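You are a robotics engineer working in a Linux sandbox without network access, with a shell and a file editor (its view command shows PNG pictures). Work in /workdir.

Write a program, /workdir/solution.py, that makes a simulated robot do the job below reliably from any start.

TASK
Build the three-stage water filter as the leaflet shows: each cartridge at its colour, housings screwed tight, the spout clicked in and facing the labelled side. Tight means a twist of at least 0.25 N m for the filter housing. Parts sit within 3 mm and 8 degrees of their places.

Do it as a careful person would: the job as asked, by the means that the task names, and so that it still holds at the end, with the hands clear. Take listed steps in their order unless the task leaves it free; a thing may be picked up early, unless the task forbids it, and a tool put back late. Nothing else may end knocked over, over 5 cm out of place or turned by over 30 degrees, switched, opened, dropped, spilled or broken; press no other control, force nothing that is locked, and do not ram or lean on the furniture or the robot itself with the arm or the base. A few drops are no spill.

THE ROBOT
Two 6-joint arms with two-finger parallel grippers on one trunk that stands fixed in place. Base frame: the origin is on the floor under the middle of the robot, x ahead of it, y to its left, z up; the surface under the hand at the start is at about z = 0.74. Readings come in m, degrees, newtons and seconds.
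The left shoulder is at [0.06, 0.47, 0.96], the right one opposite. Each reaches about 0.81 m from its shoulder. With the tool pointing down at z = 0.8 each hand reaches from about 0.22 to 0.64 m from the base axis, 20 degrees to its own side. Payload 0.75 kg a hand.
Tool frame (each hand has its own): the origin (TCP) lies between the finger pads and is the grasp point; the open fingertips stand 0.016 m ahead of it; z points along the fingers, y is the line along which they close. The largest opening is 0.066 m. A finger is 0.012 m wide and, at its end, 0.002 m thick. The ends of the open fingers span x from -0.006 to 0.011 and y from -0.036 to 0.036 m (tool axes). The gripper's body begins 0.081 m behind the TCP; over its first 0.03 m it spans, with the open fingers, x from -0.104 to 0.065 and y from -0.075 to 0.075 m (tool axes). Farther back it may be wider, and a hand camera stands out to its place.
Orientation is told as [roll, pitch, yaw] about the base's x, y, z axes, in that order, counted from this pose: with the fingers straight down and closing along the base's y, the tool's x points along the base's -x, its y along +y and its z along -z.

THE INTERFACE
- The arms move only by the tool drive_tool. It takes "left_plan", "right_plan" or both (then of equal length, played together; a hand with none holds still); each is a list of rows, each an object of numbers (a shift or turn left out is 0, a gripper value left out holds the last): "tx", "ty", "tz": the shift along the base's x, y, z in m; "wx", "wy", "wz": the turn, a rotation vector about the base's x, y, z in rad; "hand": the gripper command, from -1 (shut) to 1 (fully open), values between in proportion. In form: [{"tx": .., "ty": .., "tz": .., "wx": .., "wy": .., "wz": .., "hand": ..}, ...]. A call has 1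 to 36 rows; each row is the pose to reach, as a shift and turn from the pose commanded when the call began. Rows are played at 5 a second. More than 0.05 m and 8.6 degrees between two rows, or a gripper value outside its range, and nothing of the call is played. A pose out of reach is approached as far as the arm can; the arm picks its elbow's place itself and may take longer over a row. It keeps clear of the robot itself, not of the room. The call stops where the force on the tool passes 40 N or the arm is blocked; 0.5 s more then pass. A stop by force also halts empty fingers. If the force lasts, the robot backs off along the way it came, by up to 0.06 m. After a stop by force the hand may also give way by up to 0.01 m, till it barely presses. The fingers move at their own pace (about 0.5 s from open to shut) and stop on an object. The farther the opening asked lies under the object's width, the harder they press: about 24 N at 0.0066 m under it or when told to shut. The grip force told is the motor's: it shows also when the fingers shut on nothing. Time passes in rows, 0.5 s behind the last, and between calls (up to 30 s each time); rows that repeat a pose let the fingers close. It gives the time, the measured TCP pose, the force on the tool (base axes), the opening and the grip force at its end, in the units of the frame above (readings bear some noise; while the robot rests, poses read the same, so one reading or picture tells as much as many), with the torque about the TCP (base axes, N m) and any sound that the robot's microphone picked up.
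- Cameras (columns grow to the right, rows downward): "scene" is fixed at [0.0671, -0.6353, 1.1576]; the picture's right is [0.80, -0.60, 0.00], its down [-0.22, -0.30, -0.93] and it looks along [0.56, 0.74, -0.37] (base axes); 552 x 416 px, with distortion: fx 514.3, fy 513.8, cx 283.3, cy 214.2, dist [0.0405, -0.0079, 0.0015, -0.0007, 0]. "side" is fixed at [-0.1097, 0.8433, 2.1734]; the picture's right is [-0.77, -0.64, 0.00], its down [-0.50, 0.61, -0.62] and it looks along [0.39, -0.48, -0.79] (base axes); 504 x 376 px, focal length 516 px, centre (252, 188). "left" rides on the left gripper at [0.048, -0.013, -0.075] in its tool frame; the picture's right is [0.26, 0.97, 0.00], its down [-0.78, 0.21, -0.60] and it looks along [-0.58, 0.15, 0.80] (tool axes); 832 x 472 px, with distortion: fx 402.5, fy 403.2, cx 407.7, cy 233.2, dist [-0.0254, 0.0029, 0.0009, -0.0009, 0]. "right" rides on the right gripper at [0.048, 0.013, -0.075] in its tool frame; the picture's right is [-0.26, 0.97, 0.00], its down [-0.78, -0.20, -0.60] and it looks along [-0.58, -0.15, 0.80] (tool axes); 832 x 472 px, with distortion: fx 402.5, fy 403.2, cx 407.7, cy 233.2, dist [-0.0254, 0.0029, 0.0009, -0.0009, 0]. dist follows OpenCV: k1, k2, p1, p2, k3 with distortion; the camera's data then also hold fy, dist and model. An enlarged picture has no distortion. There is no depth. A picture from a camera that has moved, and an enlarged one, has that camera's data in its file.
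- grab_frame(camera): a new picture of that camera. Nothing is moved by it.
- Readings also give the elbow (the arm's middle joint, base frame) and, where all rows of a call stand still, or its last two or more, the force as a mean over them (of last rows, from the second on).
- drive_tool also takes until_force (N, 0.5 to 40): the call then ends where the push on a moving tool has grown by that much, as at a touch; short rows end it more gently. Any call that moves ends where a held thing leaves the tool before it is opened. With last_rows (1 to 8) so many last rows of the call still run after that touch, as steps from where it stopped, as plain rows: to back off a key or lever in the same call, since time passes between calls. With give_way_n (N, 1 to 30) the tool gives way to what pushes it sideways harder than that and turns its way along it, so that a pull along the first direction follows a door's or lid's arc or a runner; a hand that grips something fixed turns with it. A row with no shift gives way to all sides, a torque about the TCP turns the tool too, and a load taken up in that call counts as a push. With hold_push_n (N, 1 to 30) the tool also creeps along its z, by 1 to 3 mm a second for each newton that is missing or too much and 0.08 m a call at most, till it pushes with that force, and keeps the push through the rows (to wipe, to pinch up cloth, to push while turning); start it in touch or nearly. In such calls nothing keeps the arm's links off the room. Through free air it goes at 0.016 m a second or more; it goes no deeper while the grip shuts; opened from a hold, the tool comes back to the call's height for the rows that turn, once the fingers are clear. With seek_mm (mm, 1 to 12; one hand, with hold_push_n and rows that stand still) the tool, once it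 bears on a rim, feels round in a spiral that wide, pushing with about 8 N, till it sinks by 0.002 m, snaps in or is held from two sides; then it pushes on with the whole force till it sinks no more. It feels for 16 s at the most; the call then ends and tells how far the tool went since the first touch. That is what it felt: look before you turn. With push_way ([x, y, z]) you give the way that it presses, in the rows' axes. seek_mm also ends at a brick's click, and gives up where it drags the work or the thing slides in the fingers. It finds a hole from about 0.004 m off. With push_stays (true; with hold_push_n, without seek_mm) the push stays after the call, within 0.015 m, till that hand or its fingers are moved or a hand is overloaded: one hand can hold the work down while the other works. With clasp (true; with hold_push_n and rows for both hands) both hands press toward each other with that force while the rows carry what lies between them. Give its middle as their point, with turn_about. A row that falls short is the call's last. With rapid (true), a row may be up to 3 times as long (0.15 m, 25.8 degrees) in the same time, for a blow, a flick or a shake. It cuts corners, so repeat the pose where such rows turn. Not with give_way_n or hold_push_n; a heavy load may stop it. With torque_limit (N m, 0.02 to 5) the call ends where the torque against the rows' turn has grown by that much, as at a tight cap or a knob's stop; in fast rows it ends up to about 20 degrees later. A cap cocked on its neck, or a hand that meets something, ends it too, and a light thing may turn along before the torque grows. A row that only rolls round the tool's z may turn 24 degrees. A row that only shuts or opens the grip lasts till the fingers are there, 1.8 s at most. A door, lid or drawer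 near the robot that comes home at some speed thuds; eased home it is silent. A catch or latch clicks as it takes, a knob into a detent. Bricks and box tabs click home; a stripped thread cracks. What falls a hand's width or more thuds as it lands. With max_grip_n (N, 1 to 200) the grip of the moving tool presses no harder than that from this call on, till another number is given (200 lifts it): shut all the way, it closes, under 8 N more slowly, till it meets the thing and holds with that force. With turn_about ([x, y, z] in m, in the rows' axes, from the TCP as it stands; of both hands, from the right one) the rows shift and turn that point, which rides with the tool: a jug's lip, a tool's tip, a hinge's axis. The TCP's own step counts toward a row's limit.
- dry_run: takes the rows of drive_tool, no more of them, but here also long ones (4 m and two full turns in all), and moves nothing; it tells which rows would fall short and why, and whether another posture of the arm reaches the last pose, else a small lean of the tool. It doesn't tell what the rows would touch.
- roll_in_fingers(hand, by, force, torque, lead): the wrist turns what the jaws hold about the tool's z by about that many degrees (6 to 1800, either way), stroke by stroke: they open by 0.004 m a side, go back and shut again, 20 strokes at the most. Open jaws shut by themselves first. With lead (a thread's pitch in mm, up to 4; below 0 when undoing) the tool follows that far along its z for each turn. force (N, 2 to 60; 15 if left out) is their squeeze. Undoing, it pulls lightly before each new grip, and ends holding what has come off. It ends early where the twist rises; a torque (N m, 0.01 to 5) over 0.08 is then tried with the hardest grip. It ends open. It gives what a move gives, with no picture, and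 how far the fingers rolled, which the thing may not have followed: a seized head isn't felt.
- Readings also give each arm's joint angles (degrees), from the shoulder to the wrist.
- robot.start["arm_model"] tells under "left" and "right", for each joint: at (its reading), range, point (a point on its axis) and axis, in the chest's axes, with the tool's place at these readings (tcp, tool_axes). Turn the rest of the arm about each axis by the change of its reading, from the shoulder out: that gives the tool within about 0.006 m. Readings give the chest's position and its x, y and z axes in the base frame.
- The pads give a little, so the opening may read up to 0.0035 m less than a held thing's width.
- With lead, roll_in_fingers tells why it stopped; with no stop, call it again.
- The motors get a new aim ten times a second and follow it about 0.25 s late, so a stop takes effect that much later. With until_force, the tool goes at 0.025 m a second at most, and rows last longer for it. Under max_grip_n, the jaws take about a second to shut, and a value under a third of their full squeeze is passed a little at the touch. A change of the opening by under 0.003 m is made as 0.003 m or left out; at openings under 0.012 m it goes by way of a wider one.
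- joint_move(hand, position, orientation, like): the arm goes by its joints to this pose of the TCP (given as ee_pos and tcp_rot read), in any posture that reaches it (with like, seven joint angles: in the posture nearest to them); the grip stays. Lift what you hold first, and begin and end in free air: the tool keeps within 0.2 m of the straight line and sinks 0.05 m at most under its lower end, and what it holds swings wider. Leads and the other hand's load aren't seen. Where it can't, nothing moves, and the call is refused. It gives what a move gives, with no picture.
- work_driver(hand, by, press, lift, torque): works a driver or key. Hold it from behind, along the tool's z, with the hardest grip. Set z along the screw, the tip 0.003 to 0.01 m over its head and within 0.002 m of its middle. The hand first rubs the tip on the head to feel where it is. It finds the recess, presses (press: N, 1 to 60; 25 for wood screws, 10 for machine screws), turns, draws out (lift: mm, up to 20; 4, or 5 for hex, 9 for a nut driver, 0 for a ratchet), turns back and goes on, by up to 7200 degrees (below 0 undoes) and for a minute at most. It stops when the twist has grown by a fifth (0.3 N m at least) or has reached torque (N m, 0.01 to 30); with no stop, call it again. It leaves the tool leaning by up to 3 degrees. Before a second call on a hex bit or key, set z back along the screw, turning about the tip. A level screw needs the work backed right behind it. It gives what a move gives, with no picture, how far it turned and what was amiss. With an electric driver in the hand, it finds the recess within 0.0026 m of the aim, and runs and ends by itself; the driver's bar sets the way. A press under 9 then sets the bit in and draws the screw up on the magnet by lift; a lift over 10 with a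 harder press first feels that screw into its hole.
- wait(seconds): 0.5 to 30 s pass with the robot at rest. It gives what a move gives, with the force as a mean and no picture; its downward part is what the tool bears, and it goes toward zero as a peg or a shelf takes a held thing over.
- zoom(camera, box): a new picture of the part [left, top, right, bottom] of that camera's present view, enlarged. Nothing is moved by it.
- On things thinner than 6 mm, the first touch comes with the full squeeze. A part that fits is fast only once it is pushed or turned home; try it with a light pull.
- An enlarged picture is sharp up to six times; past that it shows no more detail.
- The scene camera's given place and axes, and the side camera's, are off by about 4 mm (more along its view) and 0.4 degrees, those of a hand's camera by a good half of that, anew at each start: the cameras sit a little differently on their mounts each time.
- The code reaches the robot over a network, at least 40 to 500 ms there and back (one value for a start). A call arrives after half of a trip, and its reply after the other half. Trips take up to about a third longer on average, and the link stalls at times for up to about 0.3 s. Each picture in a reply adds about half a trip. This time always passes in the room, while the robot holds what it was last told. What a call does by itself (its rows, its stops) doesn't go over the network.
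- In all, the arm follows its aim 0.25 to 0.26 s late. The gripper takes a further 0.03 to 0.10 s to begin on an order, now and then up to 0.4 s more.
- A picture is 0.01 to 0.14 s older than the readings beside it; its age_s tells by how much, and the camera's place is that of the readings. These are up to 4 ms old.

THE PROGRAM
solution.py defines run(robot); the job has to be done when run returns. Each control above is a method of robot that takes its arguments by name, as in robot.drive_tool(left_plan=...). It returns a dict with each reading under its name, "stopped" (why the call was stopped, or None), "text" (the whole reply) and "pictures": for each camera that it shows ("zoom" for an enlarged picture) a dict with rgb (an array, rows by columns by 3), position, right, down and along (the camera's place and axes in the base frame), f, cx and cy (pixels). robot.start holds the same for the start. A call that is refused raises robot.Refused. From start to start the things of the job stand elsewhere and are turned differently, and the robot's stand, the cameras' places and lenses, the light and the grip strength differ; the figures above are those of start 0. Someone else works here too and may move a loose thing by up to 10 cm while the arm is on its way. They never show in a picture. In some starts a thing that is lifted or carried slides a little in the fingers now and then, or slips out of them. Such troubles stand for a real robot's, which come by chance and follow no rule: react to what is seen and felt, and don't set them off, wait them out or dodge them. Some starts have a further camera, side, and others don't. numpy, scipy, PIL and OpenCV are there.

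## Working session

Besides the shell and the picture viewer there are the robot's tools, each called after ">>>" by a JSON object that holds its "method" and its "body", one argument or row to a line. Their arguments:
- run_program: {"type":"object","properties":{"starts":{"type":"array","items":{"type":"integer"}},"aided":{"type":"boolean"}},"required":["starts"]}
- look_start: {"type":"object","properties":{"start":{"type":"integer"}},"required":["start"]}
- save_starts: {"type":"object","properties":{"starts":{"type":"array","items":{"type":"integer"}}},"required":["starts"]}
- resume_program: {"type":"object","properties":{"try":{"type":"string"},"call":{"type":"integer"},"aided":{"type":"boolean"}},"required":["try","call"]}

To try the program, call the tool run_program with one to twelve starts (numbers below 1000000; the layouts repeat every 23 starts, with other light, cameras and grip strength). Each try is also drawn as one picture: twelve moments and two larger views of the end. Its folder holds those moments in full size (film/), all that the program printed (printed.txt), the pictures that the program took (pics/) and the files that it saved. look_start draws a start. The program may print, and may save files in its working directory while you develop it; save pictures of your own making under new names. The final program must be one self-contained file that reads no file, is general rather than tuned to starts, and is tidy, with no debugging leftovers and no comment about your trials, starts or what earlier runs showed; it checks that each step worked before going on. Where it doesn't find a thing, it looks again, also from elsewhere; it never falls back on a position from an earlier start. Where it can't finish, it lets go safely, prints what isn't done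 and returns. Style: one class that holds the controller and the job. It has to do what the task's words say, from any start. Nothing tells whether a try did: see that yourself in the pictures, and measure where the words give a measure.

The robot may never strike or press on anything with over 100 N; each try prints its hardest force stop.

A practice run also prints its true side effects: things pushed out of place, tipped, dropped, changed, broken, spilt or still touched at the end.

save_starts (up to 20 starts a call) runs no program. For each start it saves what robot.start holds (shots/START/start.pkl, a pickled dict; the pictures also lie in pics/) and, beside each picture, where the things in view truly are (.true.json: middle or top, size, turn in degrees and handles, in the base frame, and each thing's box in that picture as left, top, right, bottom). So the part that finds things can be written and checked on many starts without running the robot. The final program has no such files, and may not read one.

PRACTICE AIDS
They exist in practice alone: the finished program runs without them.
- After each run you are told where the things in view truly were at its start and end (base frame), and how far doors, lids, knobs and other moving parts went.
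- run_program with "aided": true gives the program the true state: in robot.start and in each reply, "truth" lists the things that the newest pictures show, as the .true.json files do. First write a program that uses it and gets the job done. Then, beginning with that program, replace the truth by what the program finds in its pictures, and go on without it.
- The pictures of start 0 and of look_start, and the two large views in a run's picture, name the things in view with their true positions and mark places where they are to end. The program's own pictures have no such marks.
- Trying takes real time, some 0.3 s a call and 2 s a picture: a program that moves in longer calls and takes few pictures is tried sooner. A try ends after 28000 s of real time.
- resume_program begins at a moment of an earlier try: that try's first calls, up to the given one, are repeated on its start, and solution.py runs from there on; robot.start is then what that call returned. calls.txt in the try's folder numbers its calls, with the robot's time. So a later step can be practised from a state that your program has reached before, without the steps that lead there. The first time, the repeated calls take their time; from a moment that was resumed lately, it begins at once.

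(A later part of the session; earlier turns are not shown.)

```bash
cd /workdir && cat src/50_outline.py src/55_slide.py src/60_motion.py
```

```text
# Finding things by their outlines and colours.

def free_of_fingers(view, tool, opening):
    free = np.ones(view.rgb.shape[:2], np.uint8)
    for side in (-1, 1):
        corners = [[[x, side * (opening / 2 + y), z] for x in (low, high) for y in (0, thickness)]
                   for z, low, high, thickness in FINGER]
        pixels = project(view, apply(tool, np.array(corners))).astype(np.int32)
        for k in range(len(FINGER) - 1):
            cv2.fillConvexPoly(free, cv2.convexHull(pixels[k:k + 2].reshape(-1, 2)), 0)
    return cv2.erode(free, np.ones((7, 7)), borderValue=0)


def shown(view, points, camera=None):
    return sample(view.free, project(view, points, camera)) > 0.5


def hidden(solids, points, eye):
    along = points[:, None] + unit(eye - points)[:, None] * np.geomspace(4 * MM, 0.16, 24)[:, None]
    return (distance_to(solids, along, 0) < -0.7 * MM).any(1)


def ramp(value, low, high):
    return np.clip((value - low) / (high - low), 0, 1)


def log_light(view):
    return np.log(cv2.GaussianBlur(view.rgb.astype(np.float32), (0, 0), 0.9) + 15)


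def features(view):
    """Maps of how well each colour shows, and of the distance to the nearest edge of each of eight directions."""
    if not hasattr(view, "colours"):
        light = log_light(view)
        red, green, blue = np.moveaxis(light, -1, 0)
        warmth = red - blue
        maps = [ramp(red - 2 * green + blue, 0.12, 0.3) * ramp(warmth, 0.1, 0.3),
                ramp(warmth, 0.65, 0.95) * ramp(green - blue, 0.2, 0.35), ramp(warmth, -0.22, -0.45),
                ramp(red, 4.8, 4.3) * ramp(warmth, -0.5, -0.3), ramp(abs(warmth - 0.1), 0.45, 0.3) * ramp(green, 4.2, 4.6),
                ramp(abs(warmth), 0.3, 0.18), ramp(warmth, 0.15, 0.3)]
        view.colours = (np.array(maps) * 255).astype(np.uint8)
        dx, dy = cv2.Sobel(light, -1, 1, 0) / 8, cv2.Sobel(light, -1, 0, 1) / 8
        slope = np.sqrt(((dx + 1j * dy) ** 2).mean(-1))
        edges = cv2.Canny(*((part * 1000).astype(np.int16) for part in (slope.real, slope.imag)), 14, 28, L2gradient=True)
        gaps = [cv2.distanceTransform((~((edges > 0) & (np.cos(2 * np.angle(slope) - k * np.pi / 4) > 0.75))).astype(np.uint8),
                                      cv2.DIST_L2, 3) for k in range(8)]
        view.gaps = np.minimum(gaps, 255).round().astype(np.uint8)
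    return view.colours, view.gaps


def outline(edges, T, view):
    """The edges' points, their pixels, their normals in the picture, and whether they face the camera."""
    middles, along, below, above, radius = np.split(edges, [3, 6, 9, 12], 1)
    to_eye = apply(inverse(T), view.camera[:3, 3])[..., None, :] - middles
    aside = np.cross(along, to_eye)
    sine = np.minimum(radius / (norm(aside)[..., None] + 1e-9), 1)
    aside = unit(aside)
    points = middles + radius * (np.sqrt(1 - sine ** 2) * aside + sine * np.cross(aside, along))
    camera = inverse(T) @ view.camera
    pixels = project(view, points, camera)
    normals = unit(project(view, points + 0.1 * MM * along, camera) - pixels) @ [[0, -1], [1, 0]]
    return apply(T, points), pixels, normals, (dot(below, to_eye) >= 0) | (dot(above, to_eye) >= 0)


def cells(view, pixels):
    columns, rows = np.moveaxis(np.round(pixels).clip(0, np.array(view.free.shape[::-1]) - 1).astype(int), -1, 0)
    return rows, columns


def colour_match(kind, poses, views):
    """The share of the kind's colours that the views show at each pose."""
    found, count = 0, 0.3 * len(kind.colours)
    for view in views:
        rows, columns = cells(view, project(view, kind.colours[:, :3], inverse(poses) @ view.camera))
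        free = view.free[rows, columns]
        found = found + (features(view)[0][kind.colours[:, 3].astype(int), rows, columns] * free).sum(-1) / 255
        count = count + free.sum(-1)
    return found / count


def edge_match(edges, poses, views, tolerance, screens=None):
    """The share of the edges that the views show at each pose."""
    found, count = 0, 0.15 * len(edges)
    for view in views:
        points, pixels, normals, usable = outline(edges, poses, view)
        rows, columns = cells(view, pixels)
        usable &= view.free[rows, columns] > 0
        if screens:
            usable &= ~hidden(screens, points, view.camera[:3, 3])
        gaps = features(view)[1][np.round(bearing(normals) * 8 / np.pi).astype(int) % 8, rows, columns]
        allowed = 1 + tolerance * view.focus[0] / norm(points - view.camera[:3, 3])
        found, count = found + (usable * np.exp(-(gaps / allowed) ** 2)).sum(-1), count + usable.sum(-1)
    return found / count


def likely_poses(kind, rest, views, middle, reach, random):
    """Poses at which a thing resting that way near the middle best explains the views, the best first."""
    count = int((reach / kind.grain) ** 2 * (3 if kind.turns is SPINS and tilt(rest) < 0.5 else 25)) + 1000
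    spots = np.sqrt(random.random((count, 1))) * reach * rot(Z, random.uniform(0, 7, count))[:, :, X] + middle * [1, 1, 0]
    guesses = np.c_[spots[:, :2], random.uniform(-np.pi, np.pi, count), np.full(count, kind.lift / 2)]
    for fineness in (1, 0.8, 0.6, 0.45, 0.33, 0.25):
        poses = moved(flat_pose(guesses[:, :3]), guesses[:, 3:].clip(0, kind.lift) * UP) @ rest
        colour = np.concatenate([colour_match(kind, part, views) for part in np.array_split(poses, len(poses) // 4000 + 1)])
        kept = np.argsort(-colour)[:max(len(poses) // 6, 2500)]
        edges = kind.edges[::len(kind.edges) // int(25 / fineness) + 1]
        score = (0.2 + colour[kept]) * np.concatenate([edge_match(edges, poses[part], views, kind.grain * fineness)
                                                       for part in np.array_split(kept, len(kept) // 2000 + 1)])
        kept = kept[np.argsort(-score)]
        firsts = np.unique(np.round(guesses[kept, :2] / (1.5 * kind.grain)), axis=0, return_index=True)[1]
        kept = kept[np.sort(firsts)[:int(100 * fineness)]]
        jitter = random.normal(size=(24, len(kept), 4)) * fineness * [kind.grain / 2, kind.grain / 2, 0.15, 3 * MM]
        guesses = np.vstack([guesses[kept], *(guesses[kept] + jitter)])
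    return poses[kept]


def refine(edges, T, views, screens, spread, reach=4 * MM):
    """Draws the outline onto the strongest edges within reach. The spread tells how far each of the pose's three shifts
    and three turns may be off."""
    start, ruler = T, np.linspace(-1, 1, 49)
    lights = [log_light(view) for view in views]
    clear = [~hidden(screens, outline(edges, T, view)[0], view.camera[:3, 3]) for view in views]
    for window in np.geomspace(reach, 0.8 * MM, 6):
        slopes, misses = [], []
        for view, light, usable in zip(views, lights, clear):
            points, pixels, normals, facing = outline(edges, T, view)
            scale = view.focus[0] / norm(points - view.camera[:3, 3])
            span = 2 + window * scale
            profile = sample(light, pixels[:, None] + np.outer(span, ruler)[..., None] * normals[:, None])
            strength = ndimage.gaussian_filter1d(norm(np.gradient(profile, ruler, axis=1)), 1.2) / span[:, None]
            peaks = strength * (strength == ndimage.maximum_filter1d(strength, 5)) * (1 - ruler ** 2)
            usable = usable & facing & shown(view, points)
            weight = usable * np.sqrt(ramp(peaks.max(1), 0.01, 0.05)) / (0.4 + 0.25 * MM * scale)
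            J = linearised(lambda x: dot(project(view, apply(moved(T, x) @ inverse(T), points)), normals), np.zeros(6))[1]
            slopes.append(J * weight[:, None])
            misses.append(ruler[peaks.argmax(1)] * span * weight)
        J, miss, drift = np.vstack(slopes), np.concatenate(misses), gap(T, start)
        step, trust = drift, np.ones(len(miss))
        for _ in range(5):
            step = damped_step(J * trust[:, None], (miss + J @ drift) * trust, 2 / np.asarray(spread))
            trust = 1 / np.hypot(1, (miss - J @ (step - drift)) * MM / window)
        T = moved(start, step)
    return T


# Sliding the base by a neck.

SLIDE_WAYS, SLIDE_LENGTHS = circle(18), np.arange(1, 11) * 0.01
PIVOT = 0.11


def overreach(places):
    """By how much a base at those places is too far: each neck has to be under one upright hand and within the reach
    of both leaning ones, and the socket under the right hand."""
    spots = apply(flat_pose(places), xyz(np.r_[NECKS, SOCKET], 0, 0))[..., :2]
    left, right = (norm(spots - shoulder(hand)[:2]) for hand in SIDE)
    return np.concatenate([np.minimum(left, right)[..., :3] - 0.555, np.maximum(left, right)[..., :3] - 0.675,
                           right[..., 3:] - 0.57], -1).max(-1)


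def slide_results(places, chart):
    """Where the base ends and how bad that is, by length, neck and way. The chart holds the room all over the table."""
    spread = (1,) * (np.ndim(places) - 1)
    necks, ways = NECKS.reshape(3, 1, *spread, 1), SLIDE_WAYS[:, :2].reshape(-1, *spread, 2)
    path = [np.broadcast_to(places, (3, len(ways), *np.shape(places)))]
    doable = []
    for step in np.diff(SLIDE_LENGTHS, prepend=0):
        lever = necks * rot(Z, path[-1][..., 2])[..., :2, X]
        neck = path[-1][..., :2] + lever + step * ways
        across = ways @ [[0, -1], [1, 0]]
        yaw = path[-1][..., 2] + step * dot(lever, across) / (PIVOT ** 2 + dot(lever, lever))
        path.append(np.concatenate([neck - necks * rot(Z, yaw)[..., :2, X], yaw[..., None]], -1))
        share = 1 / np.hypot(1, dot(lever, across) / PIVOT)
        doable.append(np.any([(norm(out + lean * across) < 0.61) & (abs(dot(out, across)) * share < 0.42)
                              for out in (neck - shoulder(hand)[:2] for hand in SIDE) for lean in (-0.14, 0, 0.14)], 0))
    discs = np.vstack([xyz(np.arange(-100, 101, 25), 0, 50), xyz([-150, -150, 150, 150], [-50, 50, -50, 50], 0)]) * MM
    cells = np.round((apply(flat_pose(path), discs) + [0, 1, 0]) / 0.004).astype(int).clip(0)
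    room = (chart[cells[..., X].clip(0, len(chart) - 1), cells[..., Y]] - discs[:, 2]).min(-1)
    barred = np.cumsum((room[1:] < np.minimum(room[0] - 3 * MM, 0.018)) | ~np.array(doable), 0) > 0
    cost = np.maximum(overreach(path[1:]), -0.02) + 0.4 * np.maximum(0.04 - room[1:], 0)
    return np.array(path[1:]), np.where(barred, np.inf, cost)


HOVER, STROKE, PITCH = 16 * MM, 150 * DEG, 4 * MM


class FilterBuilder:
    """The controller and the job. A step that goes wrong raises RuntimeError, and its part is tried afresh."""

    def __init__(self, robot):
        self.robot, self.random = robot, np.random.default_rng(0)
        self.troubles = (RuntimeError, robot.Refused)
        self.room, self.things, self.base = ROOM + UNSEEN, [], None
        self.sightings, self.base_places, self.drag = [], [], 16.0
        self.arms = {hand: Record(hand=hand, errors=np.zeros(17), camera_offsets=[], opening=WIDE, held=None, visited=[])
                     for hand in SIDE}
        self.read(robot.start)
        for arm in self.arms.values():
            arm.first_view = self.develop(arm, robot.start["pictures"][arm.hand])

    # Moving the arms

    def read(self, reply):
        self.reply = reply
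        weight = np.array([8.0] * 3 + [1.0] * 3)
        for hand, arm in self.arms.items():
            q = np.delete(reply[hand + "_joint angles"], 2) * JOINT_SIGNS[hand] * DEG
            axes = Rotation.from_euler("xyz", reply[hand + "_tcp_rot"], degrees=True).as_matrix() @ DOWN
            arm.read_pose = pose(axes, reply[hand + "_ee_pos"])
            arm.q = q + damped_step(jacobian(hand, q) * weight[:, None], gap(arm.read_pose, forward(hand, q)) * weight, 1)
            arm.width, arm.force = reply[hand + "_width"], np.array(reply[hand + "_contact_force"])
        return reply

    def tool(self, arm, q=None):
        return true_tool(arm.hand, arm.q if q is None else q, arm.errors)

    def posture(self, arm, T):
        return joints_for(arm.hand, inverse(mount(arm.hand, arm.errors)) @ T) - arm.errors[:6]

    def lead(self, arm, q, way, push=np.zeros(3)):
        """The command at which the soft joints, moving that way, come to rest at q while the tool pushes so hard."""
        give = COMPLIANCE * joint_loads(arm.hand, q, -push)
        return q - give + way * (FRICTION + LOAD_FRICTION * abs(give))

    def anchor(self, arm):
        """Sets the commanded pose outright, where it isn't known."""
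        arm.goal, arm.way = np.clip(arm.q, *JOINT_RANGE), np.zeros(6)
        arm.command = self.lead(arm, arm.goal, 0)
        T = forward(arm.hand, arm.command)
        angles = Rotation.from_matrix(T[:3, :3] @ DOWN).as_euler("xyz", degrees=True)
        like = np.insert(arm.command * JOINT_SIGNS[arm.hand] / DEG, 2, 0)
        self.read(self.robot.joint_move(hand=arm.hand, position=T[:3, 3].tolist(), orientation=angles.tolist(),
                                        like=like.tolist()))

    def play(self, arm, commands, **options):
        for first in range(0, len(commands), 36):
            part = np.array(commands[first:first + 36])
            steps = gap(forward(arm.hand, part), forward(arm.hand, arm.command))
            rows = [dict(zip(("tx", "ty", "tz", "wx", "wy", "wz"), step), hand=2 * arm.opening / WIDE - 1)
                    for step in steps.tolist()]
            stop = self.read(self.robot.drive_tool(**{arm.hand + "_plan": rows}, **options))["stopped"]
            arm.command = part[-1]
            if stop:
                self.anchor(arm)
                raise RuntimeError(stop)

    def follow(self, arm, path, speed, push=np.zeros(3), **options):
        """Takes the arm through the postures, easing in and out."""
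        path = filled([arm.goal, *path])
        if joint_margin(path).min() < -2 * DEG:
            raise RuntimeError("a move would leave the arm's reach")
        ways = [arm.way]
        for step in np.diff(path, axis=0):
            ways.append(np.clip(ways[-1] + step / (0.15 * DEG), -1, 1))
        commands = filled([arm.command, *self.lead(arm, path[1:], np.array(ways[1:]), push)])
        poses = forward(arm.hand, commands)
        steps = gap(poses[1:], poses[:-1])
        time = np.r_[0, np.cumsum(np.maximum(norm(steps[:, :3]) / 0.044, norm(steps[:, 3:]) / (8 * DEG)) + 1e-9)]
        pace = np.convolve(np.ones(int(time[-1] / speed) + 1), np.ones(3 if time[-1] > 0.4 else 1))
        moments = np.cumsum(np.r_[pace, 0]) / pace.sum() * time[-1]
        arm.goal, arm.way = path[-1], ways[-1]
        self.play(arm, np.transpose([np.interp(moments, time, joint) for joint in commands.T]), **options)

    def line(self, arm, start, end):
        step = gap(end, start)
        count = int(max(norm(step[:3]) / 0.01, norm(step[3:]) / (4 * DEG))) + 2
        return self.posture(arm, moved(start, np.linspace(0, 1, count)[1:, None] * step))

    def glide(self, arm, T, speed=0.4, **options):
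        self.follow(arm, self.line(arm, self.tool(arm, arm.goal), T), speed, **options)

    def shift(self, arm, step, speed=0.4, **options):
        self.glide(arm, moved(self.tool(arm, arm.goal), step), speed, **options)

    def settle(self, arm, T, tip=np.zeros(3), tolerance=0.9 * MM):
        """Nudges the arm, mainly at the wrist, which sticks least, till a point on the tool is where T would have it."""
        freedom, weight = np.array([0.1, 0.4, 0.1, 1, 1, 1]), np.array([1, 1, 0.5, 0.02, 0.02, 0.02])
        for nudges in range(10):
            now = self.tool(arm)
            miss = np.r_[apply(T, tip) - apply(now, tip), gap(T, now)[3:]] * weight
            if norm(miss[:3]) < tolerance * (1 + nudges / 10):
                break
            J = jacobian(arm.hand, arm.q, tip) * weight[:, None] * freedom
            self.follow(arm, [arm.goal + 1.5 / (2 + nudges) * freedom * damped_step(J, miss, 0.004)], 0.4)

    def grip(self, arm, opening):
        arm.opening = opening
        self.play(arm, [arm.command] * 2)

    # Keeping clear

    def obstacles(self, arm, ignore=(), alone=False):
        solids, other = list(self.room), self.arms[OTHER[arm.hand]]
        if not alone:
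            T, joints, _ = chain(other.hand, other.q)
            solids += placed(GRIPPER, T) + [rod(a / MM, b / MM, 45) for a, b in zip(joints[1:3], joints[2:4])]
        for thing in self.things:
            if not any(thing is spared for spared in (arm.held, *ignore)):
                solids += placed(thing.kind.solids, thing.pose)
        return solids

    def clearance(self, arm, postures, opening=None, ignore=(), working=False):
        """How far the arm and its load are from all else. For working postures the load and the fingertips don't count,
        nor the other arm, which will make way."""
        T, joints, _ = chain(arm.hand, postures + arm.errors[:6])
        balls = np.vstack([PALM, finger_balls(arm.width if opening is None else opening)])
        if working:
            balls[:, 3] -= np.clip(balls[:, Z] + 4 * MM, 0, 9 * MM)
        elif arm.held:
            balls = np.vstack([balls, np.insert(apply(arm.grasp, arm.held.kind.marks), 3, 0, 1)])
        forearm = np.linspace(joints[..., 2, :], joints[..., 3, :], 8, axis=-2)
        points = apply(mount(arm.hand, arm.errors), np.concatenate([apply(T, balls[:, :3]), forearm], -2))
        return (distance_to(self.obstacles(arm, ignore, working), points) - np.r_[balls[:, 3], [0.04] * 8]).min(-1)

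    def ease(self, arm, tools, back, opening, ignore):
        """How well the arm can come to each tool pose from that far back: near 1 is comfortably, 0 only just."""
        postures = self.posture(arm, moved(tools, np.multiply.outer([0, 0.5, 1], back + 0 * tools[..., :3, 3])))
        ease = joint_margin(postures).min(0) / (7 * DEG)
        inside = ease > 0
        room = self.clearance(arm, postures[:, inside], opening, ignore, working=True).min(0)
        ease[inside] = np.minimum(ease[inside], room / (5 * MM))
        return np.tanh(ease)

    def route(self, arm, goal):
        """A way to the posture, raised as far as it needs to be to stay clear; None if there is none."""
        best, least = None, np.inf
        for attempt in range(40):
            ends = np.array([arm.goal, goal])
            rise = self.random.uniform(0.2, 1, (2, 1)) * attempt * DEG
            vias = ends + rise * np.array([[0, -1, 0, 0, np.cos(q[3]), 0] for q in ends])
            path = filled([arm.goal, *np.clip(vias, *JOINT_RANGE), goal])
            room = self.clearance(arm, path)
            gone = np.r_[0, np.cumsum(norm(np.diff(forward(arm.hand, path)[:, :3, 3], axis=0)))]
            wanted = np.minimum(room[0] + 0.1 * gone, room[-1] + 0.1 * (gone[-1] - gone)) - 1 * MM
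            lack = (np.minimum(wanted, 0.022) - room).max()
            if lack <= 0:
                return path
            if lack < least and room.min() > min(room[0] - 1 * MM, room[-1] - 1 * MM, 8 * MM):
                best, least = path, lack
        return best

    def travel(self, arm, T):
        path = self.route(arm, self.posture(arm, T))
        if path is None:
            raise RuntimeError("there is no clear way for the arm")
        self.follow(arm, path, 0.7 if arm.held else 1)

    def park(self, arm):
        rest = pose(tool_axes(0, 0), [0.3, 0.48 * SIDE[arm.hand], 1.02])
        if norm(gap(rest, self.tool(arm))[:3]) > 0.03:
            self.travel(arm, rest)

    def make_way(self, arm):
        self.park(self.arms[OTHER[arm.hand]])
```

```bash
cd /workdir && cat src/70_looking.py src/75_stock.py src/80_base.py
```

```text
    # Looking

    def develop(self, arm, picture):
        axes = Rotation.from_matrix(np.transpose([picture["right"], picture["down"], picture["along"]])).as_matrix()
        arm.camera_offsets.append(picture["position"] - apply(arm.read_pose, CAMERA_MOUNT[arm.hand][:3, 3]))
        told = pose(axes, picture["position"] - np.median(arm.camera_offsets, 0))
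        arm.q = joints_for(arm.hand, told @ inverse(CAMERA_MOUNT[arm.hand]))
        K = np.array([[picture["f"], 0, picture["cx"]], [0, picture.get("fy", picture["f"]), picture["cy"]], [0, 0, 1]])
        rgb = np.ascontiguousarray(picture["rgb"], np.uint8)
        if "dist" in picture:
            maps = cv2.initUndistortRectifyMap(K, np.array(picture["dist"], float), None, K, rgb.shape[1::-1], cv2.CV_32FC1)
            rgb = cv2.remap(rgb, *maps, cv2.INTER_CUBIC, borderMode=cv2.BORDER_REPLICATE)
        view = Record(arm=arm, q=arm.q, camera=true_camera(arm.hand, arm.q, arm.errors), rgb=rgb,
                      focus=K.diagonal()[:2], centre=K[:2, 2])
        view.free = free_of_fingers(view, self.tool(arm), arm.width)
        return view

    def look(self, arm, points=None):
        """A new view, enlarged to the points if there are any."""
        if points is not None:
            size = np.array(arm.first_view.free.shape[::-1])
            pixels = project(arm.first_view, points, true_camera(arm.hand, arm.q, arm.errors)).clip(0, size)
            half = size * np.clip(((np.ptp(pixels, axis=0) + 50) / size).max(), 0.25, 1) / 2
            if half[0] < 0.42 * size[0]:
                middle = np.clip((pixels.min(0) + pixels.max(0)) / 2, half, size - half)
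                box = np.r_[middle - half, middle + half].astype(int).tolist()
                return self.develop(arm, self.robot.zoom(camera=arm.hand, box=box)["pictures"]["zoom"])
        return self.develop(arm, self.robot.grab_frame(camera=arm.hand)["pictures"][arm.hand])

    def take_vantage(self, arm, points, weights=1, distances=(0.16, 0.3), steepest=1, ignore=()):
        """Moves the camera to where it sees most of the points, from a new side and in a new posture."""
        count, draw = 3000, self.random.uniform
        targets = points[self.random.integers(len(points), size=count)]
        axes = tool_axes(bearing(targets - shoulder(arm.hand)) + draw(-0.8, 0.8, count), draw(-10, 50, count) * DEG,
                         draw(-np.pi, np.pi, count)) @ CAMERA_MOUNT[arm.hand][:3, :3]
        sight = unit(axes @ [0, -0.15, 1])
        cameras = pose(axes, targets - sight * draw(*distances, (count, 1)))
        postures = self.posture(arm, cameras @ inverse(CAMERA_MOUNT[arm.hand]))
        usable = np.nonzero((joint_margin(postures) > 4 * DEG) & (sight[:, Z] < -0.55) & (sight[:, Z] > -steepest))[0][:200]
        usable = usable[self.clearance(arm, postures[usable]) > 0.025]
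        obstacles = self.obstacles(arm, ignore)[len(self.room):]
        middle, scores = points.mean(0), []
        last_side = unit(true_camera(arm.hand, arm.q, arm.errors)[:3, 3] - middle)
        for camera, q in zip(cameras[usable], postures[usable]):
            seen = shown(arm.first_view, points, camera) & (norm(points - camera[:3, 3]) < 1.3 * distances[1])
            novelty = min([1] + [norm((q - earlier) * [2, 2, 2, 1, 1, 0.5]) for earlier in arm.visited[-8:]])
            scores.append(np.mean(seen * weights) * (1 + novelty + min(0.7, norm(unit(camera[:3, 3] - middle) - last_side))))
        best = np.argsort(scores)[:-40:-1]
        clear = [1.01 - hidden(obstacles, points, camera[:3, 3]).mean() for camera in cameras[usable[best]]]
        for k in usable[best[np.argsort(-np.take(scores, best) * clear)[:5]]]:
            path = self.route(arm, postures[k])
            if path is not None:
                arm.visited.append(postures[k])
                return self.follow(arm, path, 1)
        raise RuntimeError("the camera can't be brought to look there")

    def survey(self, arm, middle, reach, count):
        """Views that together cover the table around a place."""
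        grid = xyz(*np.mgrid[0.22:0.76:0.03, -0.6:0.61:0.03], TABLE + 0.04).reshape(-1, 3)
        grid = grid[norm(grid[:, :2] - middle[:2]) < reach]
        weights, views = 1.2 - norm(grid[:, :2] - middle[:2]) / reach, []
        for _ in range(count):
            self.take_vantage(arm, grid, weights, (0.26, 0.4))
            views.append(self.look(arm))
            weights[shown(views[-1], grid)] *= 0.35
        return views

    def calibrate(self):
        """Fits both arms' errors, and the places where the base has stood, to all sightings of the base."""
        x = np.r_[self.arms["left"].errors, self.arms["right"].errors, np.ravel(self.base_places)]
        prior = np.r_[ERROR_SPREAD ** -2, ERROR_SPREAD ** -2, np.zeros(len(x) - 34)]
        for _ in range(3):
            information, slope = np.diag(prior + 1e-3), prior * x
            for s in self.sightings:
                used = np.r_[np.arange(17) + 17 * (s.hand == "right"), 34 + 3 * s.place + np.arange(3)]
                miss, J = linearised(lambda v: gap(inverse(flat_pose(v[:, 17:])) @ true_camera(s.hand, s.q, v[:, :17]),
                                                   s.camera) @ s.weight.T, x[used])
                s.trust = 1 / (1 + miss @ miss / 40)
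                information[np.ix_(used, used)] += s.trust * J.T @ J
                slope[used] += s.trust * J.T @ miss
            x = x - np.linalg.solve(information, slope)
        self.arms["left"].errors, self.arms["right"].errors = x[:17], x[17:34]
        self.base_places = list(x[34:].reshape(-1, 3))
        self.base.pose = flat_pose(self.base_places[-1])

    def note_base(self, view):
        """Adds the view to the calibration if it shows the base's holes."""
        sighting = sight_base(view)
        if not sighting:
            return False
        seen = true_camera(view.arm.hand, view.q, view.arm.errors) @ inverse(sighting.camera)
        if not self.base:
            self.base = self.add(BASE, seen)
        if self.base.unsettled:
            self.base_places.append(flat_place(seen))
            self.base.unsettled = False
        sighting.hand, sighting.q, sighting.place = view.arm.hand, view.q, len(self.base_places) - 1
        self.sightings.append(sighting)
        self.calibrate()
        return True

    def study_base(self, arm, count):
        for _ in range(3 * count):
            points = apply(self.base.pose, np.vstack([HOLES[::2], xyz(NECKS, LABELS, DECK), [SOCKET, 0, NECK_TOP]]))
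            self.take_vantage(arm, points, distances=(0.18, 0.34), ignore=[self.base])
            count -= self.note_base(self.look(arm, None if self.base.unsettled else points))
            if not count:
                return
        raise RuntimeError("the base isn't seen well enough")

    def add(self, kind, T):
        self.things.append(Record(kind=kind, pose=T, seat=None, unsettled=True))
        return self.things[-1]

    def explore(self):
        """Looks the table over from a safe height and calibrates both arms."""
        views = []
        for arm in self.arms.values():
            self.anchor(arm)
            self.park(arm)
        for arm in self.arms.values():
            views += self.survey(arm, xyz(0.52, 0.31 * SIDE[arm.hand], TABLE), 0.26, 4)
            for _ in range(12):
                views += self.survey(arm, xyz(0.5, 0, TABLE), 0.25, 1)
                if self.note_base(views[-1]) or self.base:
                    break
            else:
                raise RuntimeError("the base isn't to be seen")
            self.study_base(arm, 7)
            self.park(arm)
        for view in views:
            view.camera = true_camera(view.arm.hand, view.q, view.arm.errors)
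        return views

    # Keeping stock

    def screens(self, part, T):
        return [solid for thing in self.things for solid in placed(thing.kind.solids, T if thing is part else thing.pose)]

    def recognise(self, part, guesses, views, spread=0.01, least_edges=0.5, least_colours=0.1):
        """Fits the part's outline from each guess, and takes the best pose as the part's if it is good enough."""
        kind, best = part.kind, 0
        for T in guesses:
            T = refine(kind.edges, T, views, self.screens(part, T), [spread] * 3 + [15 * spread] * 3)
            edges, colours = edge_match(kind.edges, T, views, 1.5 * MM, self.screens(part, T)), colour_match(kind, T, views)
            score = (edges - 0.1 * np.sin(tilt(T))) * (1 + colours)
            if edges > least_edges and colours > least_colours and score > best:
                best, part.pose = score, T
        return best > 0

    def spot(self, part, views, middle, reach, rests=None):
        kind, guesses = part.kind, []
        twins = [centre(kind, thing.pose) for thing in self.things if thing.kind is kind and thing is not part]
        for rest in rests or kind.rests:
            guesses += [T for T in likely_poses(kind, rest, views, middle, reach, self.random)
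                        if all(norm(centre(kind, T) - twin) > 0.04 for twin in twins)][:3]
        return self.recognise(part, guesses, views, least_edges=0.58, least_colours=0.35)

    def onlooker(self, point):
        """The free arm that is best placed to look at the point; the other one makes way."""
        arm = min((arm for arm in self.arms.values() if not arm.held),
                  key=lambda arm: norm(point - shoulder(arm.hand)) + 0.5 * norm(point - self.tool(arm)[:3, 3]))
        self.make_way(arm)
        return arm

    def search(self, part):
        """Looks for the part from a safe height: around where it was, then all over the table."""
        for arm in self.arms.values():
            self.park(arm)
        last, room, self.room = centre(part.kind, part.pose), self.room, ROOM + UNSEEN
        try:
            for middle, reach in [(last, 0.14), (last, 0.2)] + [(xyz(0.45, y, TABLE), 0.28) for y in (0, 0.35, -0.35)]:
                if self.spot(part, self.survey(self.onlooker(middle), middle, reach, 3 + (reach > 0.15)), middle, reach):
                    return
        finally:
            self.room = room
        raise RuntimeError(f"the {part.kind.name} isn't to be seen")

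    def inspect(self, part):
        """Whether two close views show the part about where it is thought to be."""
        points, middle = apply(part.pose, part.kind.marks), centre(part.kind, part.pose)
        arm, views = self.onlooker(middle), []
        for _ in range(2):
            self.take_vantage(arm, points, steepest=0.88, ignore=[part])
            views.append(self.look(arm, points))
        attitude = moved(part.pose, -xyz(*middle[:2], TABLE + part.kind.lift / 2))
        return self.recognise(part, [part.pose], views) or self.spot(part, views, middle, 0.02, [attitude])

    def locate(self, part):
        if not self.inspect(part):
            self.search(part)
            if not self.inspect(part):
                raise RuntimeError(f"the {part.kind.name} isn't seen well enough")

    def take_stock(self, views):
        for hand, kinds in (("left", [TRAY, *CARTRIDGES] + [RING] * 3), ("right", [TRAY] + [HOUSING] * 3 + [SPOUT])):
            middle = xyz(0.5, 0.3 * SIDE[hand], TABLE)
            for kind in kinds:
                thing = self.add(kind, pose(place=middle))
                if not self.spot(thing, [view for view in views if view.arm.hand == hand], middle, 0.27):
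                    self.search(thing)
                if kind is TRAY:
                    tray = thing
                elif kind is RING:
                    thing.bar = tray.pose[:3, Y]
                elif kind is SPOUT:
                    self.add(SLEEVE, thing.pose)
        self.room = ROOM

    def check_base(self):
        """Looks whether the base is still in its place; if it isn't, what is fitted to it has gone along."""
        before = self.base.pose
        try:
            self.locate(self.base)
        finally:
            after = flat_pose(flat_place(self.base.pose))
            shifted = norm(apply(after, HOLES) - apply(before, HOLES)).max() > 1.5 * MM
            self.base.pose, self.base.unsettled = after if shifted else before, shifted or self.base.unsettled
            for thing in self.things:
                if thing.seat is not None:
                    thing.pose = self.base.pose @ thing.seat

    # Bringing the base within reach

    def slides(self):
        """Slides of one neck that the base has room for, in the order of how well a few more would then place it."""
        others = ROOM[1:] + [solid for thing in self.things if thing is not self.base
                             for solid in placed(thing.kind.solids, thing.pose)]
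        chart = distance_to(others, xyz(*np.mgrid[0:1:0.004, -1:1:0.004, TABLE + 0.012:TABLE + 0.03:0.016]), 0.1).min(-1)
        places, costs = slide_results(flat_place(self.base.pose), chart)
        moves = np.argwhere(np.isfinite(costs) & (np.arange(len(SLIDE_LENGTHS)) % 2 == 1)[:, None, None])
        places, costs = places[tuple(moves.T)], costs[tuple(moves.T)]
        merits = costs
        for extra in (0.004, 0.008, 0.012):
            further, later = (a.reshape(-1, *a.shape[3:]) for a in slide_results(places, chart))
            places, merits = further[later.argmin(0), range(len(moves))], np.minimum(merits, later.min(0) + extra)
        for length, neck, way in moves[np.argsort(merits + 0.05 * costs)]:
            yield neck, SLIDE_WAYS[way], SLIDE_LENGTHS[length]

    def plan_slide(self):
        """The jaws hold a neck firmly only along the line on which they close."""
        for neck, way, length in self.slides():
            skew, lean, roll = (a.ravel() * DEG for a in np.meshgrid([-22, -11, 0, 11, 22], range(-50, 51, 10), [0, 180]))
            tools = pose(tool_axes(bearing(way) + np.pi / 2 + skew, lean, roll),
                         apply(self.base.pose, xyz(NECKS[neck], 0, DECK + 9 * MM + 4 * MM * abs(lean)))) @ pose(place=-FINGERTIP)
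            pull = way * length
            options = []
            for arm in self.arms.values():
                ease = np.minimum(self.ease(arm, tools, 0.05 * UP, WIDE, ()),
                                  self.ease(arm, moved(tools, pull), 0.05 * UP, WIDE, [self.base]))
                waist_lever = abs(np.cross(tools[0, :3, 3] - shoulder(arm.hand), way)[Z])
                merit = np.where(ease > 0.2, ease - abs(skew) - 0.3 * abs(lean) - 5 * waist_lever, -np.inf)
                options.append((merit.max(), arm, tools[merit.argmax()], pull))
            merit, *plan = max(options, key=lambda option: option[0])
            if merit > -np.inf:
                return plan
        raise RuntimeError("the base can't be slid within reach")

    def slide_base(self):
        arm, T, pull = self.plan_slide()
        self.make_way(arm)
        self.travel(arm, moved(T, 0.05 * UP))
        self.glide(arm, T, 0.3)
        self.settle(arm, T, FINGERTIP, 1.5 * MM)
        self.grip(arm, 0)
        self.base.unsettled = True
        if abs(arm.width - 46 * MM) > 5 * MM:
            raise RuntimeError("the fingers missed the base's neck")
        offset = np.cross(T[:3, 3] - self.base.pose[:3, 3], unit(pull))[Z]
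        share = unit(pull) / np.hypot(1, offset / PIVOT)
        try:
            self.shift(arm, pull, 0.14, push=self.drag * share)
            self.drag = min(range(12, 28), key=lambda force: norm(self.lead(arm, arm.q, arm.way, force * share) - arm.command))
            self.anchor(arm)
        except RuntimeError:
            self.drag = min(self.drag + 5, 28)
        self.base.pose = moved(self.base.pose, gap(self.tool(arm), T)[:3] * [1, 1, 0])
        self.grip(arm, WIDE)
        self.shift(arm, 0.05 * UP)
        self.study_base(arm, 2)

    def fetch_base(self):
        for attempt in range(12):
            try:
                if self.base.unsettled:
                    self.check_base()
                if overreach(flat_place(self.base.pose)) < (attempt - 2) * 2 * MM:
                    break
                self.slide_base()
            except self.troubles as trouble:
                self.withdraw(trouble)
        for arm in self.arms.values():
            self.make_way(arm)
            self.study_base(arm, 4)
```

```bash
cd /workdir && cat src/85_parts.py src/90_job.py dev/devc.py solution.py tools/build.sh tools/out.sh tools/sub.py
```

```text
    # Handling parts

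    def plan_hold(self, part, goals, rise):
        """The best arm to take the part and lower it to one of the goals, and the tool's pose on the part before and
        after the fingers shut."""
        kind, options = part.kind, []
        stances = (kind.turns[:, None] @ kind.slants).reshape(-1, 1, 4, 4)
        picks, puts = part.pose @ stances @ kind.holds, goals[:, None] @ kind.holds
        awkward = 0.5 * (np.pi - tilt(kind.holds))
        if kind is RING:
            awkward = awkward + 0.4 * abs(picks[..., Z, Y]) + 3 * (picks[..., :3, Y] @ part.bar) ** 2
        else:
            awkward = awkward + 2 * abs(picks[..., Z, Y]) + 0.4 * np.maximum(kind.holds[:, Z, X], 0)
        for arm in self.arms.values():
            reach, lift, put = (self.ease(arm, tools, back, kind.opening, [part])
                                for tools, back in ((picks, -0.06 * picks[..., :3, Z]), (picks, 0.04 * UP), (puts, rise * UP)))
            ease = np.minimum(np.minimum(reach, lift), put.max(0))
            merit = np.where(ease > 0.1, ease + 0.1 * (reach + lift) - awkward, -np.inf)
            options.append((merit.max(), arm, *np.unravel_index(merit.argmax(), merit.shape)))
        merit, arm, stance, hold = max(options, key=lambda option: option[0])
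        if merit == -np.inf:
            raise RuntimeError(f"the {kind.name} can't be reached")
        return arm, stances[stance, 0] @ kind.holds[hold], kind.holds[hold]

    def pick(self, part, goals, rise):
        arm, aim, hold = self.plan_hold(part, goals, rise)
        self.make_way(arm)
        arm.opening = part.kind.opening
        self.travel(arm, part.pose @ aim @ pose(place=-0.06 * UP))
        if not self.recognise(part, [part.pose], [self.look(arm, apply(part.pose, part.kind.marks))], 1 * MM):
            raise RuntimeError(f"the {part.kind.name} is no longer where it was")
        for back in (0.035, 0):
            T = part.pose @ aim @ pose(place=-back * UP)
            self.glide(arm, T, 0.3)
            self.settle(arm, T, FINGERTIP, 1.1 * MM)
        self.grip(arm, 0)
        arm.held, arm.grasp = part, inverse(hold)
        self.check_grip(arm)
        self.shift(arm, 0.04 * UP, 0.25)
        return arm

    def check_grip(self, arm):
        part = arm.held
        part.pose = self.tool(arm) @ arm.grasp
        if not max(part.kind.width - 6 * MM, 0.7 * MM) < arm.width < part.kind.width + 4 * MM:
            arm.held = None
            raise RuntimeError(f"the {part.kind.name} isn't in the fingers")

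    def measure_held(self, arm):
        part = arm.held
        self.check_grip(arm)
        if not self.recognise(part, [part.pose], [self.look(arm, apply(part.pose, part.kind.marks))], 4 * MM):
            raise RuntimeError(f"the {part.kind.name} isn't seen in the fingers")
        arm.grasp = inverse(self.tool(arm)) @ part.pose

    def put(self, arm, goals, rise):
        """Brings the held part over the easiest of the goals, lines it up just above what guides it, and lowers it."""
        part, tools = arm.held, goals @ inverse(arm.grasp)
        ease = self.ease(arm, tools, rise * UP, part.kind.opening, ())
        goal = goals[np.argmax(ease - 0.01 * norm(self.posture(arm, tools) - arm.q))]
        entry = moved(goal, (rise - HOVER) * UP)
        self.make_way(arm)
        self.travel(arm, moved(goal, rise * UP) @ inverse(arm.grasp))
        for aside in np.vstack([np.zeros((2, 3)), circle(5) * 2 * MM]):
            self.measure_held(arm)
            T = moved(entry, aside + 4 * MM * UP) @ inverse(arm.grasp)
            self.glide(arm, T, 0.2)
            self.settle(arm, T, arm.grasp[:3, 3], 1.6 * MM if part.kind is HOUSING else 0.9 * MM)
            dip = min(rise - HOVER, 9 * MM)
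            self.shift(arm, -(4 * MM + dip) * UP, 0.1)
            if (self.tool(arm) @ arm.grasp)[Z, 3] < entry[Z, 3] - dip + 5 * MM:
                self.shift(arm, (HOVER + dip - rise) * UP, 0.2, push=-2 * UP)
                part.pose, arm.held = goal, None
                return self.let_go(arm, part.kind.opening)
            self.shift(arm, (dip + 8 * MM) * UP, 0.2)
        raise RuntimeError(f"the {part.kind.name} doesn't go on")

    def let_go(self, arm, opening):
        self.grip(arm, opening)
        self.shift(arm, 0.035 * UP, 0.25)

    def withdraw(self, trouble):
        print(f"Starting afresh: {trouble}")
        for arm in self.arms.values():
            self.anchor(arm)
            if not arm.held and self.tool(arm)[Z, 3] < 0.95:
                self.let_go(arm, min(arm.width + 16 * MM, WIDE))

    # Driving parts home

    def approach(self, part, tools, opening, awkward=0):
        """Lines up the better arm a little above the easiest of the tool poses."""
        arms = list(self.arms.values())
        ease = np.array([self.ease(arm, tools, 0.04 * UP, opening, [part, self.base]) for arm in arms])
        if ease.max() < -0.1:
            raise RuntimeError(f"the {part.kind.name} can't be reached")
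        hand, best = np.unravel_index(np.where(ease < -0.1, -np.inf, ease - awkward).argmax(), ease.shape)
        arm, T = arms[hand], tools[best]
        arm.opening = opening
        self.make_way(arm)
        self.travel(arm, moved(T, 0.04 * UP))
        self.settle(arm, moved(T, 0.04 * UP), FINGERTIP)
        return arm, T

    def press_ring(self, part, seat):
        """Pushes the ring down with a finger on either side of the neck, one of them where the ring is highest."""
        tools = ((seat @ SPINS)[:, None] @ holds((0, 0, 4), [0, 10, 20], (3, 0, 16))).reshape(-1, 4, 4)
        askew = abs(dot(tools[:, :2, X], unit(part.pose[:2, Z])))
        arm, T = self.approach(part, tools, 50 * MM, 0.5 * askew + np.pi - tilt(tools))
        self.shift(arm, -0.04 * UP, 0.15, push=-4 * UP)
        self.shift(arm, 0.04 * UP)
        part.pose = seat

    def roll(self, arm, angle, speed, pitch=0, **options):
        """Turns the wrist to the angle, following a thread down; whether a limit on the twist ended that."""
        end = self.posture(arm, moved(self.tool(arm, arm.goal), (arm.goal[5] - angle) / (2 * np.pi) * pitch * UP))
        try:
            self.follow(arm, [np.r_[end[:5], angle]], speed, **options)
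        except RuntimeError as stop:
            if "torque" not in str(stop):
                raise
            return True
        return False

    def screw(self, part, seat):
        upright = pose(place=[*seat[:2, 3], part.pose[Z, 3]])
        arm, T = self.approach(part, upright @ SPINS @ HOUSING.holds[0], WIDE)
        self.shift(arm, -0.04 * UP, 0.3)
        for _ in range(6):
            self.roll(arm, -STROKE, 1)
            self.settle(arm, pose(self.tool(arm, arm.goal)[:3, :3], [*T[:2, 3], self.tool(arm)[Z, 3]]))
            self.grip(arm, 0)
            seated = self.roll(arm, STROKE, 0.8, PITCH, torque_limit=0.15)
            self.say(arm, 'stroke')
            self.grip(arm, WIDE)
            if seated:
                break
        self.tighten(arm)
        self.let_go(arm, WIDE)
        part.pose = seat

    # The job

    def fit(self, kind, x):
        part = min((thing for thing in self.things if thing.kind is kind and thing.seat is None),
                   key=lambda thing: thing.pose[X, 3])
        place = pose(rot(Z, -np.pi / 2), [x, 0, kind.seat])
        seat = self.base.pose @ place
        goals, rise = moved(seat, (kind.release - kind.seat) * UP) @ kind.turns, kind.entry - kind.release + HOVER
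        self.locate(part)
        self.put(self.pick(part, goals, rise), goals, rise)
        part.seat = place
        if kind is RING:
            part.pose = seat
        self.inspect(part)
        if kind is RING and abs(gap(part.pose, seat)[Z]) > 1.5 * MM:
            self.press_ring(part, seat)
            self.inspect(part)
        if kind is HOUSING:
            self.screw(part, seat)
            self.inspect(part)
        self.check_base()
from prog import *
import sys, prog, pickle, time, traceback
np.set_printoptions(precision=2,suppress=True,linewidth=200)
KINDS={'white':CARTRIDGES[0],'black':CARTRIDGES[1],'orange':CARTRIDGES[2],'sealing':RING,'filter housing':HOUSING,'filter spout':SPOUT,'tray':TRAY,'filter base':BASE}
def known(t): return any((n in t['name'] if n=='tray' else t['name'].startswith(n)) for n in KINDS)
def true_thing(t):
    kind=[k for n,k in KINDS.items() if (n in t['name'] if n=='tray' else t['name'].startswith(n))][-1]; c=np.array(t['centre']); yaw=t['yaw']*DEG
    if kind is TRAY: T=flat_pose([c[0],c[1],yaw+np.pi/2])
    elif kind is BASE: T=flat_pose([c[0],c[1],yaw])
    elif kind is SPOUT: T=pose(rot(Z,yaw-np.pi/2),c)@pose(place=[-.028,0,-.0745])
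    elif t['tilt']>45: T=pose(rot(Z,yaw)@rot(Y,np.pi/2),c)@pose(place=-UP*kind.height/2)
    else: T=pose(place=c-UP*kind.height/2)
    return kind,T
import builtins
def divert():
    f=open('out.txt','w',buffering=1); real=builtins.print
    def pr(*a,**k): k['file']=f; real(*a,**k)
    globals()['print']=pr; prog.print=pr; return pr
class Log:
    def __init__(s,robot): s.r=robot; s.start=robot.start; s.Refused=robot.Refused; s.log=[]; s.n=0; s.last=robot.start
    def __getattr__(s,name):
        def f(**kw):
            s.n+=1; r=s.last=getattr(s.r,name)(**kw)
            s.log.append(dict(n=s.n,call=name,kw=kw,r={k:v for k,v in r.items() if k!='pictures'},cpu=time.process_time())); return r
        return f
class Dev(FilterBuilder):
    def __init__(s,robot):
        s.meta=[]; s.recs=[]; s.tag='start'; super().__init__(Log(robot))
    def develop(s,arm,picture):
        v=super().develop(arm,picture); v.n=s.robot.n
        s.meta.append(dict(n=s.robot.n,hand=arm.hand,q=v.q,errors=arm.errors.copy(),width=arm.width,tag=s.tag,truth=s.robot.last.get('truth'),zoom='dist' not in picture,
                           things=[(t.kind.name,t.pose.copy()) for t in s.things],held=arm.held and (arm.held.kind.name,arm.grasp.copy())))
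        return v
    def truth(s,name='',cam='side'):
        return [t for t in s.robot.grab_frame(camera=cam)['truth'] if name in t['name']]
    def all_truth(s):
        d={}
        for r in [s.robot.start]+[e['r'] for e in s.robot.log]:
            for t in filter(known,r.get('truth') or []): d[t['name'],tuple(np.round(np.array(t['centre'])/.02))]=t
        return list(d.values())
    def say(s,a,tag=''):
        r=s.reply; T=s.tool(a); h=a.hand
        extra=[f'{k}: {v}' for k,v in r.items() if not k.startswith(('left_','right_','chest')) and k not in('t','text','truth','pictures') and 'allow a turn' not in k and v]
        print(tag,h[0],s.robot.n,np.round(apply(inverse(s.base.pose),T[:3,3])*1000,1) if s.base else '','q6 %.0f w %.1f'%(a.q[5]/DEG,a.width*1000),r[h+'_finger_force'],'F',r[h+'_contact_force'],'tz',r[h+'_ft_torque'][2],*[x[:110] for x in extra])
    def rel(s,kind,T):
        """estimate and truth of the centre, both in the base's frame"""
        if s.base is None: return ''
        e=apply(inverse(s.base.pose),centre(kind,T)); out='est %s t%.1f'%(np.round(e*1000,1),tilt(T)/DEG)
        tr=s.robot.last.get('truth')
        for t in tr or []:
            if t['name']=='filter base': s.tb=true_thing(t)[1]
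        if tr and hasattr(s,'tb'):
            c=[(apply(inverse(s.tb),centre(*true_thing(t)))-e,t['tilt']) for t in tr if known(t) and true_thing(t)[0].name==kind.name]
            if c: d,t=min(c,key=lambda x:norm(x[0])); out+=' true-est %s t%.1f'%(np.round(d*1000,1),t)
        return out
    def recognise(s,part,guesses,views,*a,**k):
        ok=super().recognise(part,guesses,views,*a,**k); K,T=part.kind,part.pose
        if not ok or sys._getframe(1).f_code.co_name!='pick' and s.tag!='stock': print(' rec',s.robot.n,sys._getframe(1).f_code.co_name,K.name,'OK' if ok else 'FAIL','e%.2f c%.2f'%(edge_match(K.edges,T,views,1.5*MM,s.screens(part,T)),colour_match(K,T,views)),s.rel(K,T))
        s.recs.append(dict(n=[v.n for v in views],kind=K.name,guesses=np.array(guesses),pose=T,ok=ok,by=sys._getframe(1).f_code.co_name,index=[t is part for t in s.things].index(True),things=[(t.kind.name,t.pose.copy()) for t in s.things]))
        return ok
    def settle(s,arm,T,tip=np.zeros(3),*a,**k):
        n=s.robot.n; m=lambda:np.round((apply(s.tool(arm),tip)-apply(T,tip))*1000,1); m0=m(); super().settle(arm,T,tip,*a,**k); s.robot.n-n>3 and print('  settle',n,arm.hand[0],m0,'->',m(),s.robot.n-n)
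    def plan_hold(s,part,*a):
        arm,aim,h=super().plan_hold(part,*a); print('HOLD',s.robot.n,part.kind.name,arm.hand,'lean %.0f camz %.2f'%(180-tilt(h)/DEG,h[2,0]),'q',np.round(s.posture(arm,part.pose@aim)/DEG),'slant %.0f'%(np.arcsin(aim[2,1])/DEG)); return arm,aim,h
    def anchor(s,arm):
        if s.reply.get('stopped'): s.say(arm,'STOP')
        super().anchor(arm)
    def tighten(s,arm):
        for lim,speed in ((.25,.3),(.3,.3),(.35,.3),(.4,.3)):
            s.roll(arm,-30*DEG,1); s.roll(arm,-15*DEG,.3); s.say(arm,'free'); s.grip(arm,0); s.say(arm,'gripped'); r=s.roll(arm,15*DEG,speed,torque_limit=lim); s.say(arm,'tight %s %s'%(lim,r)); s.grip(arm,WIDE)
            print([(t['centre'],t['yaw']) for t in s.truth('filter housing',arm.hand) if norm(t['centre'][:2]-s.tool(arm)[:2,3])<.03])
    def let_go(s,arm,*a,**k):
        s.say(arm,'  letgo'); super().let_go(arm,*a,**k)
    def save(s):
        pickle.dump(dict(log=s.robot.log,meta=s.meta,recs=s.recs,errors={h:a.errors for h,a in s.arms.items()},places=s.base_places),open('log.pkl','wb')); print('cpu %.0f calls %d t %.0f'%(time.process_time(),s.robot.n,s.reply['t']))
    def dump(s,name):
        pickle.dump({k:v for k,v in s.__dict__.items() if k not in('robot','meta','recs','troubles')},open(f'/workdir/tmp/{name}.pkl','wb')); print('DUMP',name,s.robot.n)
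    def load(s,name):
        d=pickle.load(open(f'/workdir/tmp/{name}.pkl','rb')); s.__dict__.update(d); s.room=ROOM
        for t in s.things: t.kind=KN[t.kind.name]
        s.read(s.robot.wait(seconds=.5))
        for a in s.arms.values(): s.anchor(a)
KN={k.name:k for k in (RING,*CARTRIDGES,HOUSING,SPOUT,TRAY,BASE,SLEEVE)}
import sys; sys.path.insert(0,'/workdir/dev')
from devc import *
def run(robot):
    c=Dev(robot); print=divert()
    try:
        c.tag='explore'; views=c.explore(); c.tag='stock'; c.take_stock(views); c.tag='drag'; c.fetch_base(); c.tag='job'
        print('base',flat_place(c.base.pose)*[1000,1000,1/DEG])
        for kind,x in [(RING,x) for x in NECKS]+[(SPOUT,SOCKET)]:
            try: c.fit(kind,x)
            except c.troubles as e:
                for a in c.arms.values(): a.held=None
                c.withdraw(e)
        c.dump('e%.0f'%(1e4*robot.start['left_ee_pos'][0]))
        part=[t for t in c.things if t.kind is SPOUT][0]
        tools=part.pose@pose(rot(Z,np.pi/2),[.037,0,.1485])@holds((0,0,0),range(-30,31,10),(3,0,16))
        arm,T=c.approach(part,tools,20*MM,np.pi-tilt(tools))
        c.shift(arm,-.04*UP,.15); c.say(arm,'touch'); c.look(arm)
        way=unit(apply(part.pose,.009*UP)-apply(T,[.003,0,.016]))
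        for f in (5,10,15,20,25,30,35):
            c.follow(arm,[arm.goal],.1,push=f*way); c.say(arm,'push %d'%f); print([(t['centre'],t['yaw'],t['tilt'],t['foot_top_z']) for t in c.truth('spout',arm.hand)])
        c.shift(arm,.04*UP,.2); c.inspect(part)
    except Exception: print(traceback.format_exc())
    finally: c.save()
#!/bin/bash
# builds dev/prog.py from src; with "final" also solution.py
cd /workdir && cat src/*.py > dev/prog.py && python3 -c "import sys; sys.path.insert(0,'dev'); import prog" && if [ "$1" = final ]; then cp dev/prog.py solution.py; fi
#!/bin/bash
# out.sh RUNPREFIX [grep args]
p=$1; shift
for d in /workdir/runs/$p*; do echo "== $(basename $d)"; sed 's/sealing //; s/ cartridge//; s/  */ /g; s/\[ /[/g; s/ \]/]/g; s/measure_held/held/; s/true-est/d/' $d/out.txt | grep -E "${1:-.}" | cut -c1-${W:-170}; done; date +%H:%M
def sub(p,*pairs):
    p='/workdir/'+p; s=open(p).read()
    for a,b in zip(pairs[::2],pairs[1::2]):
        assert a in s,(p,a)
        s=s.replace(a,b)
    open(p,'w').write(s)
def between(p,a,b,new):
    p='/workdir/'+p; s=open(p).read(); i=s.index(a); j=s.index(b,i+1) if b else len(s); open(p,'w').write(s[:i]+new+s[j:])
```

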